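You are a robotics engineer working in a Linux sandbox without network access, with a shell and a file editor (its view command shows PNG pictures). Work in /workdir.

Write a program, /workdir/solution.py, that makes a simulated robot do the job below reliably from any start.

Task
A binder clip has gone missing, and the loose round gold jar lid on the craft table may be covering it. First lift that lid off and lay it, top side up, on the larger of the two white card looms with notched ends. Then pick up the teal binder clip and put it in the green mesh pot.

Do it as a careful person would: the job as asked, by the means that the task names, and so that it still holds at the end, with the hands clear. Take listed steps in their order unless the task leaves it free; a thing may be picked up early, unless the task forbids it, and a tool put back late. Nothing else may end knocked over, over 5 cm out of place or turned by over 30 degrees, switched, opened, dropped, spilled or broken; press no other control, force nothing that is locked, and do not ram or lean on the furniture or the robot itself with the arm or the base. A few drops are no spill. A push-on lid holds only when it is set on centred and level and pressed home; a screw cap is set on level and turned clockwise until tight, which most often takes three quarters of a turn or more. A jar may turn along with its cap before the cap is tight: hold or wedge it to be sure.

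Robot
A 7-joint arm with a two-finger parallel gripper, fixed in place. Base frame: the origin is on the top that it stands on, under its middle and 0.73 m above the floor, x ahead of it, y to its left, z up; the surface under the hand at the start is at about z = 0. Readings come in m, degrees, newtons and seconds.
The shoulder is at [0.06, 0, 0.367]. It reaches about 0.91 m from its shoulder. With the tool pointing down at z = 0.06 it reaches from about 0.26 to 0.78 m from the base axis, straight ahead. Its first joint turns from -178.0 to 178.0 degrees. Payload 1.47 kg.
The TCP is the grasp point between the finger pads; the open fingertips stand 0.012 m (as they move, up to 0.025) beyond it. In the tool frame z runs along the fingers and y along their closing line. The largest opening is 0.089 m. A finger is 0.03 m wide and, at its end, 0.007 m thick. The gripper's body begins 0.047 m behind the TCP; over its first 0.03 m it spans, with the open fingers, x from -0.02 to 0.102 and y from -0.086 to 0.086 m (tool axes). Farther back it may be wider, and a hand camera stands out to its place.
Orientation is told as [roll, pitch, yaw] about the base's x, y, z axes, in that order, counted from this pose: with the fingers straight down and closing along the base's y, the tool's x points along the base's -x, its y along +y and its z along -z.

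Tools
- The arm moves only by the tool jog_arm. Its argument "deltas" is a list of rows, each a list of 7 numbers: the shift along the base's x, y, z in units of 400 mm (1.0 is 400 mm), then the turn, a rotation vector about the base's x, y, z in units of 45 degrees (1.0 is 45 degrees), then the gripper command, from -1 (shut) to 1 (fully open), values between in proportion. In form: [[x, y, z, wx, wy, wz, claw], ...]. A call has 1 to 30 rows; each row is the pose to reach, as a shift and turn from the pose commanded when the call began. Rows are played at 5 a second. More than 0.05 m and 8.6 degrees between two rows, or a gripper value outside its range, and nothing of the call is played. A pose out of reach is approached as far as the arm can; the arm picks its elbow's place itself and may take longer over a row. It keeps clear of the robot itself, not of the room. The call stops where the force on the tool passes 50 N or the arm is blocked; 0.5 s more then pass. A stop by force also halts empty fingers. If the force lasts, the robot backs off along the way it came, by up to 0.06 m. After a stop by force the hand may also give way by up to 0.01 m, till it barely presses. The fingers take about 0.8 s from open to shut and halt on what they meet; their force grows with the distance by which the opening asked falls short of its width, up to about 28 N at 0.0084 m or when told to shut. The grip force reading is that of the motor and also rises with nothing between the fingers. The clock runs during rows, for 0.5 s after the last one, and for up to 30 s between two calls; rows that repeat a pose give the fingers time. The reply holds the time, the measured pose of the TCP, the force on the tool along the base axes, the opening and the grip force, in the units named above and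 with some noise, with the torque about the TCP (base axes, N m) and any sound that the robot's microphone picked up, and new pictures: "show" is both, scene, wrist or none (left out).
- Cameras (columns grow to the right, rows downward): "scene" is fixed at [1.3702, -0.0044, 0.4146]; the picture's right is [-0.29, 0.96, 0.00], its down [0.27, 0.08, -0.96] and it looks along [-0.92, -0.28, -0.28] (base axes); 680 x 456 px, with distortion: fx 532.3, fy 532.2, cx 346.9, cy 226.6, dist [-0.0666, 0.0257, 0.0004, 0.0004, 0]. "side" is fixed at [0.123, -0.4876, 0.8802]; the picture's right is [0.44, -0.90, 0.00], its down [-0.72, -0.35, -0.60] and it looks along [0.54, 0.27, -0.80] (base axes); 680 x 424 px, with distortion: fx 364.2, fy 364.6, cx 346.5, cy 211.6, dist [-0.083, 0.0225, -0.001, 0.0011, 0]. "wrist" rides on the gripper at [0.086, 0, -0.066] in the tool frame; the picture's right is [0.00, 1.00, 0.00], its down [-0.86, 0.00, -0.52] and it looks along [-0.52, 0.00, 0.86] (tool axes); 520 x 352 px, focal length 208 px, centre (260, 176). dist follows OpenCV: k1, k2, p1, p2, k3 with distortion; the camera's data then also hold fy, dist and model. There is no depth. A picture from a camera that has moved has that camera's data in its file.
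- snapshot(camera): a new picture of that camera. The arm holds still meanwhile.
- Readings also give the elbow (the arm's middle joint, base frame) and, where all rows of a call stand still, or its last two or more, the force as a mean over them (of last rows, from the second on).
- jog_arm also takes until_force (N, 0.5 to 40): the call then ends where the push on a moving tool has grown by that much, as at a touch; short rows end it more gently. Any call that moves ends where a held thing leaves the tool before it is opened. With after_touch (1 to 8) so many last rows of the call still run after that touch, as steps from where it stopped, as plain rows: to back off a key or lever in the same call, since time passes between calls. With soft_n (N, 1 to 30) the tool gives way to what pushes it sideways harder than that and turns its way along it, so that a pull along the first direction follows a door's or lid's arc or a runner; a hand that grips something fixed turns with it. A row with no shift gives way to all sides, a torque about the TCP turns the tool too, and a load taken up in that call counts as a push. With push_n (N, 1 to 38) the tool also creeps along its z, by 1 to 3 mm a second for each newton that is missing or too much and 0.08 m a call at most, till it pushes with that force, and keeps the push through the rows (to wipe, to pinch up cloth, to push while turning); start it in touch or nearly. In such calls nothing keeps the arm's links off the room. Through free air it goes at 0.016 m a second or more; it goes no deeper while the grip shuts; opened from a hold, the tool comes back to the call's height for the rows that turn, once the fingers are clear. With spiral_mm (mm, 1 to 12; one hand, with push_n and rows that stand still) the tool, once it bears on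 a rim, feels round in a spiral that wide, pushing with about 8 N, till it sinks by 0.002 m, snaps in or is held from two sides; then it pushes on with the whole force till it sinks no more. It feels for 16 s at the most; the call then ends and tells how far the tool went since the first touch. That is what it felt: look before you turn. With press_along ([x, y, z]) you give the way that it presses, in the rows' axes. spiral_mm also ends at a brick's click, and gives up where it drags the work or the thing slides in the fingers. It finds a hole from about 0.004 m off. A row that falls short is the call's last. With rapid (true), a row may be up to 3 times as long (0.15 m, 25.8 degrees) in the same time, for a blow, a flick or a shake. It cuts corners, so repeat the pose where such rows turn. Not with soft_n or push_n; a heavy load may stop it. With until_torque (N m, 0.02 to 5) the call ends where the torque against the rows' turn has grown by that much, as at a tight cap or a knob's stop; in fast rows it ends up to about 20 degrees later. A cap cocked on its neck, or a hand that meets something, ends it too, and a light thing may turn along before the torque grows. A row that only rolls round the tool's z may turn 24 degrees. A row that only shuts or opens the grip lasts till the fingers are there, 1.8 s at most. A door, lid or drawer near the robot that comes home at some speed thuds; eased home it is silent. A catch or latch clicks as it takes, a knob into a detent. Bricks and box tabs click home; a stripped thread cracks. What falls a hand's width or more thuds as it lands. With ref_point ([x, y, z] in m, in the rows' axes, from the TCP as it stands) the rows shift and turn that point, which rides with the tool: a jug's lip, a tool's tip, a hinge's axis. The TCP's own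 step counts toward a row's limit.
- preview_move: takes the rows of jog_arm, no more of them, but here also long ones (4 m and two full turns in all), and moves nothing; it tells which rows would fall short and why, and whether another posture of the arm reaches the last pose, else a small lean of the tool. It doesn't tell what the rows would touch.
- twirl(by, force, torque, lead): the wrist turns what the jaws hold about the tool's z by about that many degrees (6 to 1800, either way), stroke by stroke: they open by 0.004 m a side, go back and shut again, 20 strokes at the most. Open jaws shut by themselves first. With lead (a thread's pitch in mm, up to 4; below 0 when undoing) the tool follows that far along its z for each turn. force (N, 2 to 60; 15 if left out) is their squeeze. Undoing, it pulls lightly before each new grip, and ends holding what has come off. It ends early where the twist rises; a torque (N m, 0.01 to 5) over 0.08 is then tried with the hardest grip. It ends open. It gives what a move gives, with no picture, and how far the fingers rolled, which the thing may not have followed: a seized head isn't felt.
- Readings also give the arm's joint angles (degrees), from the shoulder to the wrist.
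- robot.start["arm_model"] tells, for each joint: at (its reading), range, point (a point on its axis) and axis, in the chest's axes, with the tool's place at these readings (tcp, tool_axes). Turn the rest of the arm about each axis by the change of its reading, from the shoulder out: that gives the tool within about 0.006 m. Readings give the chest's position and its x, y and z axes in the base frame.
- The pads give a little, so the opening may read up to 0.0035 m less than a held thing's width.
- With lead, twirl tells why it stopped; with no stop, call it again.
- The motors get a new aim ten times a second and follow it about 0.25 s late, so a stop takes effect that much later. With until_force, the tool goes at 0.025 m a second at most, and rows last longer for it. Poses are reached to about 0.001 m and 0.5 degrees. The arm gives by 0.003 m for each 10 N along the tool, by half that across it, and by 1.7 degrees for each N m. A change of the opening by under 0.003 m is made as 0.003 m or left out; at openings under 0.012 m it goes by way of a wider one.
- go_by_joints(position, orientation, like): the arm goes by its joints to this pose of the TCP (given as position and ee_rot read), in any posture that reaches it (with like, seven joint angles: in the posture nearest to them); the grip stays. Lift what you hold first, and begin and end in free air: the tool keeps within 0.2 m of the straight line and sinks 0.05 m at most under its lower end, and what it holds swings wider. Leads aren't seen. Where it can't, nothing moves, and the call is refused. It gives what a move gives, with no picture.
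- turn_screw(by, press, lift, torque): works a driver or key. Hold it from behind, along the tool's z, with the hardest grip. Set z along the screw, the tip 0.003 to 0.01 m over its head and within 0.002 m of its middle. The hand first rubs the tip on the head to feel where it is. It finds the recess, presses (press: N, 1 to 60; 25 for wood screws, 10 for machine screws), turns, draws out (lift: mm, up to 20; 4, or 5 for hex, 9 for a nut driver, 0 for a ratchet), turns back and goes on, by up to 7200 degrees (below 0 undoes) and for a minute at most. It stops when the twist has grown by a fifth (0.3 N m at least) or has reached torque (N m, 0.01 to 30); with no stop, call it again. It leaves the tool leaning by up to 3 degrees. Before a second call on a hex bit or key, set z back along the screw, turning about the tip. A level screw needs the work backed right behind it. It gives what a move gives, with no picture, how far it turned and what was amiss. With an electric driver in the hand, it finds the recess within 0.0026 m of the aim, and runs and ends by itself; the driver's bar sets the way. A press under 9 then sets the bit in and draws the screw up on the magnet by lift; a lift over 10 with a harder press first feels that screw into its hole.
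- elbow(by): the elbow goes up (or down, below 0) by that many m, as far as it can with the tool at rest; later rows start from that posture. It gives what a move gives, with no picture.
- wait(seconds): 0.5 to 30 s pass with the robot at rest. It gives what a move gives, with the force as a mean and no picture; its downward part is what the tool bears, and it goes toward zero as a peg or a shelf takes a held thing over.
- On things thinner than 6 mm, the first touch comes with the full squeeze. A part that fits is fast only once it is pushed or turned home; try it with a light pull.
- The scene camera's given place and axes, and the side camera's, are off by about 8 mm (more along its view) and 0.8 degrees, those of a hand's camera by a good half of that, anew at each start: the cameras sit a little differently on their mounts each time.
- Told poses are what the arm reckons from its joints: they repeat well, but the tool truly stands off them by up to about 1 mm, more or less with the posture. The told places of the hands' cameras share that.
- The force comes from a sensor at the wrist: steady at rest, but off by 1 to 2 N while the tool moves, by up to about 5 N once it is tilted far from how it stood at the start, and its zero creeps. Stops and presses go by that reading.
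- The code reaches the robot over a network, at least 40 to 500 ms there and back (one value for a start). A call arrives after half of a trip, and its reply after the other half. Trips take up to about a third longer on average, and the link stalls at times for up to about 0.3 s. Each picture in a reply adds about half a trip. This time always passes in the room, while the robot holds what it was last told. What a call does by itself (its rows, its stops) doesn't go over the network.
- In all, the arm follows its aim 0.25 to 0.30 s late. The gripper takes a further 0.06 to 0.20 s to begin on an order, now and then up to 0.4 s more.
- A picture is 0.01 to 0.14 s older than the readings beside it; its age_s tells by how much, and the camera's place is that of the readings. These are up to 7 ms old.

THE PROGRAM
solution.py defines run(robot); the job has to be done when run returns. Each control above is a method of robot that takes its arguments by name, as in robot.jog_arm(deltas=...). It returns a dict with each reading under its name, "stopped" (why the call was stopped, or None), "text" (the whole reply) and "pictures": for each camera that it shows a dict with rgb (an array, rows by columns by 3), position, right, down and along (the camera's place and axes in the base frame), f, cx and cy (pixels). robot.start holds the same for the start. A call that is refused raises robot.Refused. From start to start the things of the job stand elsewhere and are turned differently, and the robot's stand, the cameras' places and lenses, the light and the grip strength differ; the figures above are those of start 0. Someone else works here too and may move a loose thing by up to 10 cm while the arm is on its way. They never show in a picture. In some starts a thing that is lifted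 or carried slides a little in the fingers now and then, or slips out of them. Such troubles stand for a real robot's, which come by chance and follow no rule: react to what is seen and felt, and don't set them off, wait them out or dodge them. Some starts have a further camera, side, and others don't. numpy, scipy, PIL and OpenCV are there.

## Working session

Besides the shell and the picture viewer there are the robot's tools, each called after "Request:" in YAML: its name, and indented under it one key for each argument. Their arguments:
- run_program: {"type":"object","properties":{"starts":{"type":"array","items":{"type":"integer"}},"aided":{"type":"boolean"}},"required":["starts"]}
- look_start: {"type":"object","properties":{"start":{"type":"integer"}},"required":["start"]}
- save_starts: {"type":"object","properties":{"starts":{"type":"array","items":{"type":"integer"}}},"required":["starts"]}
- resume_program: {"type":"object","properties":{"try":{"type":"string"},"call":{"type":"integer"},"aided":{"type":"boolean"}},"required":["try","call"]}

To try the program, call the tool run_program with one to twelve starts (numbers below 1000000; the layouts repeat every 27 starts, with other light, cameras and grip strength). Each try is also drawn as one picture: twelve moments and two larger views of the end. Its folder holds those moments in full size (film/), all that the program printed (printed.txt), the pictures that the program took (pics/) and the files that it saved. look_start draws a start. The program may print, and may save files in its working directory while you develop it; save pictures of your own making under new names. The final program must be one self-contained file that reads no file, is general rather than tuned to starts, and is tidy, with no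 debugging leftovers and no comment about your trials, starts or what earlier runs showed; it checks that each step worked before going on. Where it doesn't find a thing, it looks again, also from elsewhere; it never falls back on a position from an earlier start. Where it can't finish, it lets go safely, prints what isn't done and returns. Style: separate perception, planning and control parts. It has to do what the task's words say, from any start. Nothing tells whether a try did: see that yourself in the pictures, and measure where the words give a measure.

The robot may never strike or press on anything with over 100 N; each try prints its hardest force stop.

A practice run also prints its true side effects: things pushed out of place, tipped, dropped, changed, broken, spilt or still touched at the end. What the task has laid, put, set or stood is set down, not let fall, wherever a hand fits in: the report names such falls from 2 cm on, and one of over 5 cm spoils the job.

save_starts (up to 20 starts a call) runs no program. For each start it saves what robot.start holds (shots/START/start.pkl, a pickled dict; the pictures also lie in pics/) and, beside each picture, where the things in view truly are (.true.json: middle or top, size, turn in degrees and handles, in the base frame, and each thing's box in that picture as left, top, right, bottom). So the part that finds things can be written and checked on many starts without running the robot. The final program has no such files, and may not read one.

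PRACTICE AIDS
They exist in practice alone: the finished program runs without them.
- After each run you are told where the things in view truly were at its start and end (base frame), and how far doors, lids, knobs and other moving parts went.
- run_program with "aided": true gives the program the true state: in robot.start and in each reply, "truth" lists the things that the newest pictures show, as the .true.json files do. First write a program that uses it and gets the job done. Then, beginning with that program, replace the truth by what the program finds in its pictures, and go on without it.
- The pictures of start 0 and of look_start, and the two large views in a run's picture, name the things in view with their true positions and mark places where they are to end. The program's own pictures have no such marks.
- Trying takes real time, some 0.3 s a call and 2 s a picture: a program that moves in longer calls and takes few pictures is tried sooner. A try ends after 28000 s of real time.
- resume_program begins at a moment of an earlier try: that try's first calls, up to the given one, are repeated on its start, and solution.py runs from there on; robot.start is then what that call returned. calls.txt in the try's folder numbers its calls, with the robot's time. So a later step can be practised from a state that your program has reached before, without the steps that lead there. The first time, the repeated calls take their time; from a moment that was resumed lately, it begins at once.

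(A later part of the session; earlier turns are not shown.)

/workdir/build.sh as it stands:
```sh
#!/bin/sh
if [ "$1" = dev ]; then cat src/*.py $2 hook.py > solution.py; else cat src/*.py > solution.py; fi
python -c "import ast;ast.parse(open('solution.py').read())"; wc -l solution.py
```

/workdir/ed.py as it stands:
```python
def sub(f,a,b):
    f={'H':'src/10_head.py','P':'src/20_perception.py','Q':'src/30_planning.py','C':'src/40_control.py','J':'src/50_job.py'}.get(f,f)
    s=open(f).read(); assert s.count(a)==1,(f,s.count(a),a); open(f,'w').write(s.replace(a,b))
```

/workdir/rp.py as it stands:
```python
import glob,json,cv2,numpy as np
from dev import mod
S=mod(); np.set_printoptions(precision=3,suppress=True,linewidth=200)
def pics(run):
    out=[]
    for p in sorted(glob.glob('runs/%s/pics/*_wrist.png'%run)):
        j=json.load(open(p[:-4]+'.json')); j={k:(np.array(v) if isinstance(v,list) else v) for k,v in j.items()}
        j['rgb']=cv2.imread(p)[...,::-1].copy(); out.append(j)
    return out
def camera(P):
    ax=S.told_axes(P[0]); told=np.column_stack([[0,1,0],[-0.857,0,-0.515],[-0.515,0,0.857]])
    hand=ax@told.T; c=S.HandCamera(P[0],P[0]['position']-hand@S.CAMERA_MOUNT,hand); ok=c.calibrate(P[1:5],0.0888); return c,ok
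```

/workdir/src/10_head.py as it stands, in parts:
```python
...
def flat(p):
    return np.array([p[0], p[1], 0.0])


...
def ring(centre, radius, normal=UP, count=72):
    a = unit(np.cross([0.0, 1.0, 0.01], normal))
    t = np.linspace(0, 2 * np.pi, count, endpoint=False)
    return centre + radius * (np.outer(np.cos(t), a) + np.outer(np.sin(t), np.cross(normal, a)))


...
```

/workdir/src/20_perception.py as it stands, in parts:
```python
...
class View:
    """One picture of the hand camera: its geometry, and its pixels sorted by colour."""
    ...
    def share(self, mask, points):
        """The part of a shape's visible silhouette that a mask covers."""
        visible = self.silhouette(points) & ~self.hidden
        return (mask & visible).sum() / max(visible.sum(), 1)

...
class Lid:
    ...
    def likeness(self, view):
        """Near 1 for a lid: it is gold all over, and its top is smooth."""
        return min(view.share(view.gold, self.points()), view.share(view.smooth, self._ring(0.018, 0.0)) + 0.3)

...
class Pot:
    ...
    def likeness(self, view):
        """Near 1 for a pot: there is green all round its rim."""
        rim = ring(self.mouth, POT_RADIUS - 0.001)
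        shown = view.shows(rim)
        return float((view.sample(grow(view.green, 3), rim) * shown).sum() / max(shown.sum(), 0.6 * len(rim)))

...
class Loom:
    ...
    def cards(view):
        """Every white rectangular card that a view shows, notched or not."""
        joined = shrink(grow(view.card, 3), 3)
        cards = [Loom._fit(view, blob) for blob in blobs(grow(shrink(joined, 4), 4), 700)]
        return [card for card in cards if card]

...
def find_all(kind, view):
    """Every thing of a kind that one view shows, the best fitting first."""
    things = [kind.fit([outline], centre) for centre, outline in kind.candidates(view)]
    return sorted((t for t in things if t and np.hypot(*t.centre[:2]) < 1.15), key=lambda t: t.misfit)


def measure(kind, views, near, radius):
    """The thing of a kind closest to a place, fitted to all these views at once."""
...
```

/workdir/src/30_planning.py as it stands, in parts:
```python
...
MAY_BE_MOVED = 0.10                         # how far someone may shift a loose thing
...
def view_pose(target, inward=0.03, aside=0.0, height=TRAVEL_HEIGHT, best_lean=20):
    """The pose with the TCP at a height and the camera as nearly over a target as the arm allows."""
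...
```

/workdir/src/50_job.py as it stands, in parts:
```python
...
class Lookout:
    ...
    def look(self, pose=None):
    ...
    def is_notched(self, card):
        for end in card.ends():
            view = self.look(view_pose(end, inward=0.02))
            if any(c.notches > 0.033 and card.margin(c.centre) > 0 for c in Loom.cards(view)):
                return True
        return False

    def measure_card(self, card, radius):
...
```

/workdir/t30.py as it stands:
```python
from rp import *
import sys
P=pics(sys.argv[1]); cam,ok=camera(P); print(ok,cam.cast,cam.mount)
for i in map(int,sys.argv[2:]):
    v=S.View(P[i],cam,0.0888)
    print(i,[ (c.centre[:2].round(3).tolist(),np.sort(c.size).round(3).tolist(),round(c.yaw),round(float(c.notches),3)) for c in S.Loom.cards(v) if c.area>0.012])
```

View /workdir/v/all.png

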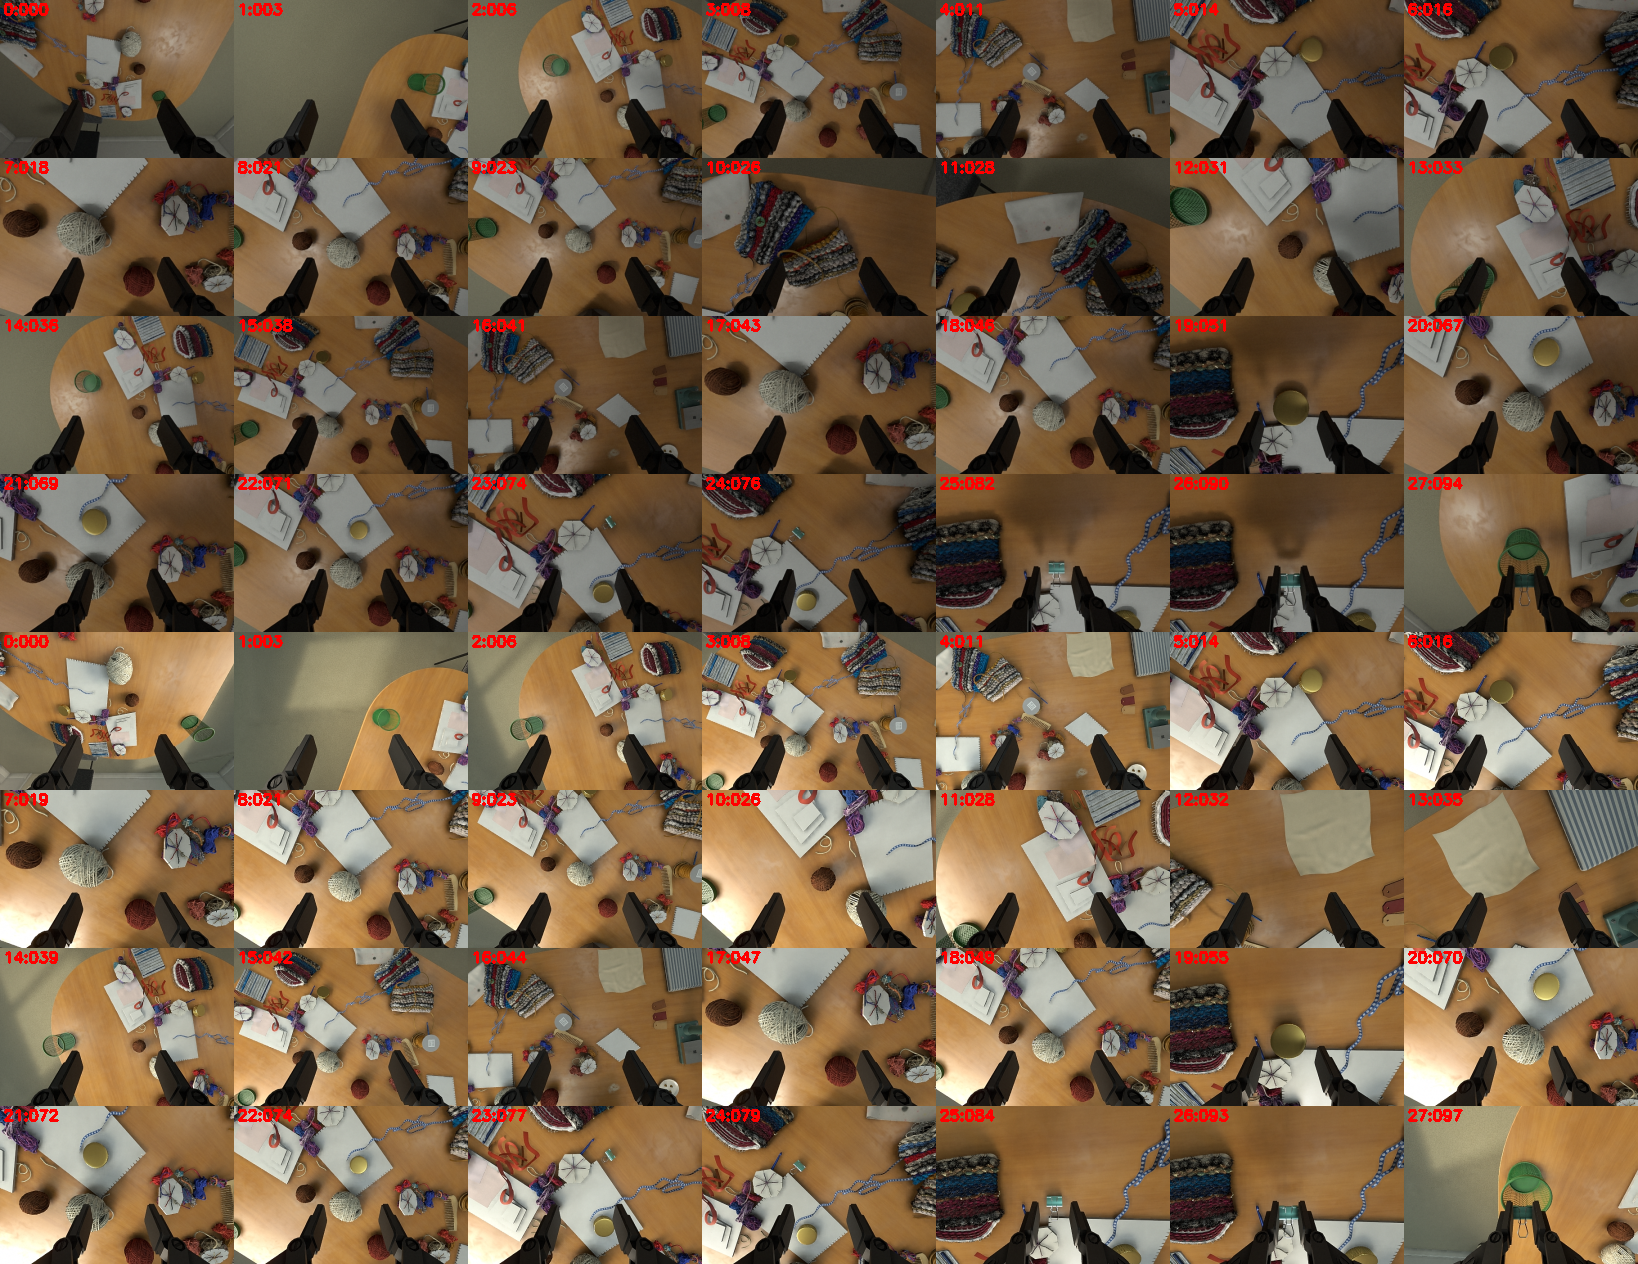

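```bash
cd /workdir && python t30.py 021_start117 3 4 8 9; python t30.py 021_start123 3 4 8 9; cat > /tmp/e3.py <<'EOF'
from ed import sub
sub('J','''self.loom and self.measure_card(self.loom, MAY_BE_MOVED + 0.03)''','''self.loom and self.measure_card(self.loom)''')
sub('J','''self.is_notched(card) and self.measure_card(card, 0.04)''','''self.is_notched(card) and self.measure_card(card)''')
sub('J','''    def measure_card(self, card, radius):
        for height, inward in ((0.22, 0.04), (0.30, 0.06)):
            view = self.look(view_pose(card.centre, inward, height=height))
            for seen in sorted(Loom.cards(view), key=lambda c: np.linalg.norm(c.centre - card.centre)):
                same_size = np.abs(np.sort(seen.size) - np.sort(card.size)).max() < 0.03
                if same_size and np.linalg.norm(seen.centre - card.centre) < radius:
                    return seen, view
''','''    def measure_card(self, card):
        """A large card measured anew from above, with that view. It may have been moved meanwhile."""
        for height, inward in ((0.22, 0.04), (0.30, 0.06)):
            view = self.look(view_pose(card.centre, inward, height=height))
            for seen in sorted(Loom.cards(view), key=lambda c: np.linalg.norm(c.centre - card.centre)):
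                if seen.is_large and np.linalg.norm(seen.centre - card.centre) < MAY_BE_MOVED + 0.03:
                    return seen, view
''')
EOF
PYTHONPATH=. python /tmp/e3.py; for d in runs/02[01]_*; do echo -n "${d#*start}:$(ls $d/pics/*_wrist.png | wc -l) "; done
cat > t31.py <<'EOF'
from rp import *
import sys,os
for d in sorted(glob.glob('runs/'+sys.argv[1])):
    run=os.path.basename(d); P=pics(run); cam,ok=camera(P)
    V=lambda i,w=0.0888:S.View(P[i],cam,w)
    ov=[V(i) for i in range(1,5)]
    lx=0.582 if np.linalg.norm(P[5]['position'][:2]-(0.582,-0.561))<np.linalg.norm(P[5]['position'][:2]-(0.532,-0.561))+0.0 else 0.532
    pot=max([p.likeness(v) for v in ov for p in S.find_all(S.Pot,v)],default=0)
    lids=[(l.likeness(v),l) for v in ov for l in S.find_all(S.Lid,v)]
    good=[k for k,l in lids if abs(l.centre[1]+0.561)<0.03 and abs(l.centre[0]-0.557)<0.05]
    a,b=V(5),V(6); lid=S.measure(S.Lid,[a,b],np.array([0.557,-0.561,0.015]),0.05)
    notch=max([c.notches for c in S.Loom.cards(V(7))],default=0)
    sz=lambda v:[np.sort(c.size).round(3).tolist() for c in S.Loom.cards(v) if np.linalg.norm(c.centre[:2]-(0.475,-0.441))<0.08]
    # clip views: the pictures that look at the lid's old place after it has gone
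    cl=[]
    for i in range(11,len(P)):
        if 0.2<P[i]['position'][2]<0.27 and np.linalg.norm(P[i]['position'][:2]-(0.54,-0.54))<0.1:
            v=V(i,0.068); cl+=[(round(c.likeness(v),2),round(c.misfit*1e3,1)) for c in S.find_all(S.Clip,v) if np.linalg.norm(c.centre[:2]-(0.557,-0.561))<0.05]
    v=V(-4,0.031); pots=S.find_all(S.Pot,v)
    hc=v.share(v.pure_teal|v.glint&~v.green,S.ring(S.flat(pots[0].centre)+0.008*S.UP,S.POT_RADIUS-0.007)) if pots else -1
    print(run[9:],int(ok),'pot%.2f'%pot,'ovlid',len(good),len(lids),'lid',lid and '%.2f %.1f'%(max(lid.likeness(a),lid.likeness(b)),lid.misfit*1e3),'n%.3f'%notch,sz(V(8)),sz(V(-1,0.031)),'clip',[(float(x),float(y)) for x,y in cl[:2]],'in%.3f'%hc)
EOF
echo; python t31.py '02[01]_*'
```

```text
True [ 0.014 -0.11 ] [ 0.086 -0.004 -0.064]
3 [([0.453, -0.438], [0.161, 0.224], 80, 0.05), ([0.686, -0.286], [0.147, 0.231], 8, 0.019)]
4 [([0.3, -0.852], [0.159, 0.218], 4, 0.019), ([-0.24, -0.74], [0.09, 0.192], 85, 0.012), ([-0.169, -0.455], [0.114, 0.136], 40, 0.073), ([0.432, -0.436], [0.158, 0.18], 80, 0.053)]
8 [([0.621, -0.297], [0.104, 0.15], 8, 0.014), ([0.452, -0.438], [0.162, 0.223], 80, 0.068)]
9 [([0.452, -0.438], [0.162, 0.225], 80, 0.068), ([0.684, -0.288], [0.148, 0.232], 8, 0.006), ([0.581, 0.198], [0.131, 0.18], 73, 0.002), ([-0.163, -0.451], [0.113, 0.131], 38, 0.046)]
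True [-0.008 -0.094] [ 0.09  -0.002 -0.063]
3 [([0.447, -0.434], [0.161, 0.223], 80, 0.066), ([0.662, -0.285], [0.147, 0.192], 8, 0.026)]
4 [([-0.242, -0.776], [0.189, 0.193], 87, 0.005), ([-0.169, -0.449], [0.114, 0.133], 40, 0.078), ([0.438, -0.429], [0.159, 0.192], 80, 0.066)]
8 [([0.614, -0.294], [0.101, 0.149], 8, 0.016), ([0.447, -0.436], [0.16, 0.222], 80, 0.068)]
9 [([0.661, -0.286], [0.147, 0.192], 8, 0.011), ([0.446, -0.434], [0.161, 0.222], 80, 0.063), ([-0.185, -0.442], [0.114, 0.159], 40, 0.058)]
100:24 101:33 102:26 103:22 104:24 105:24 106:25 107:26 108:25 109:25 110:25 111:25 112:25 113:25 114:25 115:24 116:24 117:34 118:24 119:24 120:57 121:24 122:25 123:34 
100 1 pot0.43 ovlid 2 3 lid 0.93 0.1 n0.053 [[0.162, 0.224]] [[0.162, 0.224]] clip [(0.8, 0.4), (0.86, 0.6)] in0.149
101 1 pot0.45 ovlid 2 3 lid 0.95 0.2 n0.058 [[0.162, 0.224]] [[0.161, 0.223]] clip [(0.82, 0.5), (0.82, 0.5)] in0.124
102 1 pot0.37 ovlid 2 2 lid 0.95 0.3 n0.059 [[0.162, 0.224]] [[0.163, 0.224]] clip [(0.84, 0.5), (0.84, 0.5)] in0.103
103 1 pot0.67 ovlid 2 2 lid 0.94 0.2 n0.059 [[0.162, 0.224]] [[0.162, 0.225]] clip [(0.83, 0.5), (0.82, 0.5)] in0.158
104 1 pot0.33 ovlid 2 2 lid 0.96 0.2 n0.061 [[0.163, 0.224]] [[0.163, 0.225]] clip [(0.81, 0.5), (0.85, 0.4)] in0.133
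105 1 pot0.34 ovlid 2 4 lid 0.95 0.2 n0.059 [[0.162, 0.223]] [[0.163, 0.223]] clip [(0.82, 0.4), (0.86, 0.5)] in0.108
106 1 pot0.44 ovlid 2 3 lid 0.94 0.2 n0.058 [[0.162, 0.224]] [[0.162, 0.224]] clip [(0.83, 0.4), (0.92, 0.4)] in0.166
107 1 pot0.60 ovlid 2 3 lid 0.93 0.3 n0.055 [[0.137, 0.147]] [[0.162, 0.225]] clip [(0.81, 0.4), (0.83, 0.6)] in0.144
108 1 pot0.47 ovlid 2 2 lid 0.94 0.2 n0.059 [[0.162, 0.223]] [[0.162, 0.222]] clip [(0.73, 0.7), (0.87, 0.4)] in0.091
109 1 pot0.40 ovlid 2 3 lid 0.94 0.3 n0.057 [[0.162, 0.224]] [[0.162, 0.223]] clip [(0.83, 0.5), (0.87, 0.5)] in0.153
110 1 pot0.54 ovlid 2 2 lid 0.93 0.1 n0.056 [[0.164, 0.226]] [[0.164, 0.226]] clip [(0.84, 0.5), (0.85, 0.4)] in0.121
111 1 pot0.54 ovlid 2 2 lid 0.94 0.2 n0.059 [[0.161, 0.224]] [[0.162, 0.224]] clip [(0.79, 0.4), (0.85, 0.5)] in0.136
112 1 pot0.39 ovlid 2 3 lid 0.96 0.3 n0.063 [[0.163, 0.224]] [[0.163, 0.224]] clip [(0.87, 0.4), (0.83, 0.6)] in0.127
113 1 pot0.55 ovlid 2 3 lid 0.93 0.2 n0.059 [[0.163, 0.224]] [[0.163, 0.225]] clip [(0.84, 0.5), (0.89, 0.5)] in0.143
114 1 pot0.28 ovlid 2 3 lid None n0.060 [[0.159, 0.176]] [[0.163, 0.226]] clip [(0.87, 0.4), (0.85, 0.4)] in0.159
115 1 pot0.37 ovlid 2 3 lid 0.94 0.2 n0.057 [[0.162, 0.224]] [[0.162, 0.224]] clip [(0.81, 0.5), (0.86, 0.6)] in0.123
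116 1 pot0.53 ovlid 2 2 lid 0.90 0.2 n0.054 [[0.16, 0.222]] [[0.16, 0.222]] clip [(0.71, 0.4), (0.82, 0.5)] in0.120
117 1 pot0.69 ovlid 2 3 lid 0.97 0.2 n0.055 [[0.162, 0.223]] [[0.162, 0.223]] clip [(0.81, 0.4), (0.87, 0.5)] in0.155
118 1 pot0.88 ovlid 2 3 lid 0.96 0.3 n0.055 [[0.162, 0.222]] [[0.161, 0.222]] clip [(0.82, 0.5), (0.86, 0.7)] in0.128
119 1 pot0.35 ovlid 2 2 lid 0.96 0.2 n0.060 [[0.162, 0.224]] [[0.162, 0.223]] clip [(0.84, 0.5), (0.89, 0.4)] in0.111
120 1 pot0.41 ovlid 2 3 lid 0.93 0.2 n0.056 [[0.163, 0.225]] [[0.163, 0.225]] clip [(0.82, 0.4), (0.89, 0.5)] in0.146
121 1 pot0.66 ovlid 2 3 lid 0.92 0.2 n0.058 [[0.161, 0.222]] [[0.162, 0.223]] clip [(0.81, 0.5), (0.88, 0.5)] in0.137
122 1 pot0.62 ovlid 2 3 lid 0.96 0.2 n0.053 [[0.16, 0.221]] [[0.16, 0.222]] clip [(0.73, 0.5), (0.87, 0.5)] in0.132
123 1 pot0.67 ovlid 2 3 lid 0.97 0.2 n0.058 [[0.16, 0.222]] [[0.161, 0.222]] clip [(0.82, 0.4), (0.88, 0.5)] in0.129
```

```bash
cd /workdir && python t30.py 020_start107 2 3 4 7 8 9; cat > t32.py <<'EOF'
from rp import *
import sys,os
for d in sorted(glob.glob('runs/'+sys.argv[1])):
    run=os.path.basename(d); P=pics(run); cam,ok=camera(P)
    ov=[S.View(P[i],cam,0.0888) for i in range(1,5)]
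    v=S.View(P[-4],cam,0.031); true=S.find_all(S.Pot,v)[0].centre
    print(run[9:],[(i,round(p.likeness(v),2),int(1000*np.linalg.norm(p.centre-true))) for i,v in enumerate(ov) for p in S.find_all(S.Pot,v)])
EOF
python t32.py '02[01]_*'
```

```text
True [-0.051 -0.043] [ 0.088  0.002 -0.068]
2 [([0.68, -0.29], [0.149, 0.229], 8, 0.015), ([0.448, -0.441], [0.162, 0.222], 80, 0.01)]
3 [([0.446, -0.44], [0.16, 0.224], 80, 0.017), ([0.675, -0.291], [0.144, 0.225], 8, 0.019)]
4 [([-0.251, -0.753], [0.124, 0.185], 86, 0.008), ([-0.168, -0.463], [0.111, 0.115], 40, 0.037), ([0.435, -0.439], [0.155, 0.209], 80, 0.012)]
7 [([0.449, -0.44], [0.164, 0.225], 80, 0.055)]
8 [([0.677, -0.289], [0.151, 0.235], 8, 0.012), ([0.517, -0.487], [0.137, 0.147], 38, 0.019)]
9 [([0.426, -0.433], [0.157, 0.18], 82, 0.056)]
100 [(0, 0.43, 3), (1, 0.3, 0), (2, 0.0, 2)]
101 [(0, 0.45, 6), (1, 0.39, 3), (2, 0.0, 11)]
102 [(0, 0.37, 1)]
103 [(0, 0.67, 2), (1, 0.36, 2), (2, 0.0, 8)]
104 [(0, 0.29, 1), (1, 0.33, 4), (2, 0.0, 10)]
105 [(1, 0.34, 0)]
106 [(0, 0.44, 4), (1, 0.35, 0), (2, 0.0, 2)]
107 [(0, 0.6, 5), (1, 0.36, 2), (2, 0.06, 4)]
108 [(0, 0.06, 6), (1, 0.47, 4)]
109 [(0, 0.4, 4), (1, 0.31, 1), (2, 0.0, 4)]
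110 [(0, 0.54, 4), (1, 0.28, 3), (2, 0.0, 6)]
111 [(0, 0.37, 2), (1, 0.54, 4)]
112 [(0, 0.39, 4), (1, 0.32, 5), (2, 0.0, 2)]
113 [(0, 0.55, 5), (1, 0.35, 1), (2, 0.0, 1)]
114 [(0, 0.28, 5), (1, 0.28, 1), (2, 0.0, 3)]
115 [(0, 0.2, 3), (1, 0.37, 2)]
116 [(0, 0.24, 5), (1, 0.53, 1)]
117 [(0, 0.69, 0), (1, 0.36, 3), (2, 0.0, 8)]
118 [(0, 0.88, 2), (1, 0.53, 1)]
119 [(1, 0.35, 2)]
120 [(1, 0.41, 0), (2, 0.0, 1)]
121 [(0, 0.37, 5), (1, 0.66, 3)]
122 [(0, 0.51, 0), (1, 0.62, 2)]
123 [(0, 0.63, 5), (1, 0.67, 2)]
```

```bash
cd /workdir && ./build.sh && python /tmp/unused.py && awk 'length>120' solution.py
```

```text
1521 solution.py
unused run 1512
```

Request:
run_program:
  starts: [117,120,123]
  aided: false

```text
start 117: the program ran to its end; ended at 108 s after 69 calls; force stops 0; side effects: none; picture: runs/022_start117/film.png
truly, at the start (base frame, m): lid middle [0.532, -0.561, 0.015], turned -1.0 degrees; large card loom middle [0.45, -0.441, 0.003], turned 0.0 degrees; binder clip middle [0.534, -0.563, 0.005], turned -8.0 degrees; hook pot middle [0.674, -0.101, 0.049], turned 52.0 degrees; yarn ball middle [0.358, -0.307, 0.032]; yarn end middle [0.303, -0.317, 0.003]; yarn ball middle [0.478, -0.253, 0.024]; yarn strand middle [0.254, -0.477, 0.017]; red-and-blue-yarn braiding disc middle [0.213, -0.45, 0.021], turned 0.0 degrees; scarlet-red yarn hank middle [0.256, -0.477, 0.008]; maroon and purple yarn hank middle [0.205, -0.434, 0.015], turned 0.0 degrees; yarn ball middle [0.175, -0.271, 0.031]; yarn strand middle [0.501, -0.348, 0.002]; violet-purple yarn hank middle [0.55, -0.374, 0.014], turned 0.0 degrees; sparkly teal yarn hank middle [0.225, -0.506, 0.004]; yarn strand middle [0.547, -0.297, 0.002]
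truly, at the end (base frame, m): lid middle [0.414, -0.429, 0.013], turned 1.0 degrees; large card loom middle [0.45, -0.441, 0.003], turned 0.0 degrees; binder clip middle [0.657, -0.097, 0.012], turned 83.0 degrees; hook pot middle [0.674, -0.101, 0.049], turned 52.0 degrees; yarn ball middle [0.358, -0.307, 0.032]; yarn end middle [0.342, -0.352, 0.003]; yarn end middle [0.303, -0.317, 0.003]; yarn ball middle [0.478, -0.253, 0.024]; yarn strand middle [0.501, -0.348, 0.002]; violet-purple yarn hank middle [0.55, -0.374, 0.014], turned 0.0 degrees; yarn strand middle [0.254, -0.477, 0.017]; scarlet-red yarn hank middle [0.256, -0.477, 0.008]; red-and-blue-yarn braiding disc middle [0.213, -0.45, 0.021], turned 0.0 degrees; yarn strand middle [0.547, -0.297, 0.002]; maroon and purple yarn hank middle [0.205, -0.434, 0.015], turned 0.0 degrees; lilac-purple yarn hank middle [0.582, -0.39, 0.013], turned 0.0 degrees
truly, parts that move: binder clip arm turns from 0 (shut) to 34 (open) degrees: -0 at the start, -0 to -0 on the way, -0 at the end
Done: lay the lid on the large loom.
Done: put the binder clip in the pot.

start 120: the program ran to its end; ended at 104 s after 68 calls; force stops 0; side effects: none; picture: runs/022_start120/film.png
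truly, at the start (base frame, m): lid middle [0.532, -0.561, 0.015], turned -1.0 degrees; large card loom middle [0.45, -0.441, 0.003], turned 0.0 degrees; hook pot middle [0.556, -0.064, 0.049], turned 48.0 degrees; yarn ball middle [0.358, -0.307, 0.032]; yarn ball middle [0.478, -0.253, 0.024]; yarn ball middle [0.175, -0.271, 0.031]; yarn end middle [0.303, -0.317, 0.003]
truly, at the end (base frame, m): lid middle [0.416, -0.432, 0.013], turned -3.0 degrees; large card loom middle [0.45, -0.441, 0.003], turned 0.0 degrees; binder clip middle [0.552, -0.066, 0.012], turned 76.0 degrees; hook pot middle [0.556, -0.064, 0.049], turned 48.0 degrees; yarn ball middle [0.358, -0.307, 0.032]; yarn end middle [0.342, -0.352, 0.003]; yarn end middle [0.303, -0.317, 0.003]; yarn ball middle [0.478, -0.253, 0.024]; yarn strand middle [0.501, -0.348, 0.002]; yarn strand middle [0.254, -0.477, 0.017]; violet-purple yarn hank middle [0.55, -0.374, 0.014], turned 0.0 degrees; scarlet-red yarn hank middle [0.256, -0.477, 0.008]; red-and-blue-yarn braiding disc middle [0.213, -0.45, 0.021], turned 0.0 degrees; yarn strand middle [0.547, -0.297, 0.002]; maroon and purple yarn hank middle [0.205, -0.434, 0.015], turned 0.0 degrees; lilac-purple yarn hank middle [0.582, -0.39, 0.013], turned 0.0 degrees
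truly, parts that move: binder clip arm turns from 0 (shut) to 34 (open) degrees: -0 at the start, -0 to -0 on the way, -0 at the end
Done: lay the lid on the large loom.
Done: put the binder clip in the pot.

start 123: the program ran to its end; ended at 120 s after 69 calls; force stops 0; side effects: none; picture: runs/022_start123/film.png
truly, at the start (base frame, m): lid middle [0.532, -0.561, 0.015], turned -1.0 degrees; large card loom middle [0.45, -0.441, 0.003], turned 0.0 degrees; hook pot middle [0.611, 0.054, 0.049], turned 84.0 degrees; yarn ball middle [0.358, -0.307, 0.032]; yarn ball middle [0.478, -0.253, 0.024]; yarn end middle [0.342, -0.352, 0.003]; yarn strand middle [0.501, -0.348, 0.002]; yarn end middle [0.303, -0.317, 0.003]; violet-purple yarn hank middle [0.55, -0.374, 0.014], turned 0.0 degrees; yarn strand middle [0.547, -0.297, 0.002]; lilac-purple yarn hank middle [0.582, -0.39, 0.013], turned 0.0 degrees; foam board offcut middle [0.612, -0.293, 0.013], turned 0.0 degrees; yarn ball middle [0.175, -0.271, 0.031]; denim-blue yarn hank middle [0.604, -0.387, 0.011], turned 1.0 degrees; yarn strand middle [0.254, -0.477, 0.017]; foam board offcut middle [0.617, -0.282, 0.009], turned 0.0 degrees
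truly, at the end (base frame, m): lid middle [0.412, -0.431, 0.013], turned 1.0 degrees; large card loom middle [0.45, -0.441, 0.003], turned 0.0 degrees; binder clip middle [0.592, 0.054, 0.012], turned 91.0 degrees; hook pot middle [0.61, 0.056, 0.049], turned 83.0 degrees; yarn ball middle [0.358, -0.307, 0.032]; yarn end middle [0.342, -0.352, 0.003]; yarn end middle [0.303, -0.317, 0.003]; yarn ball middle [0.478, -0.253, 0.024]; yarn strand middle [0.501, -0.348, 0.002]; yarn strand middle [0.254, -0.477, 0.017]; violet-purple yarn hank middle [0.55, -0.374, 0.014], turned 0.0 degrees; scarlet-red yarn hank middle [0.256, -0.477, 0.008]; red-and-blue-yarn braiding disc middle [0.213, -0.45, 0.021], turned 0.0 degrees; yarn strand middle [0.547, -0.297, 0.002]; maroon and purple yarn hank middle [0.205, -0.434, 0.015], turned 0.0 degrees; lilac-purple yarn hank middle [0.582, -0.39, 0.013], turned 0.0 degrees
truly, parts that move: binder clip arm turns from 0 (shut) to 34 (open) degrees: -0 at the start, -0 to -0 on the way, -0 at the end
Done: lay the lid on the large loom.
Done: put the binder clip in the pot.
```

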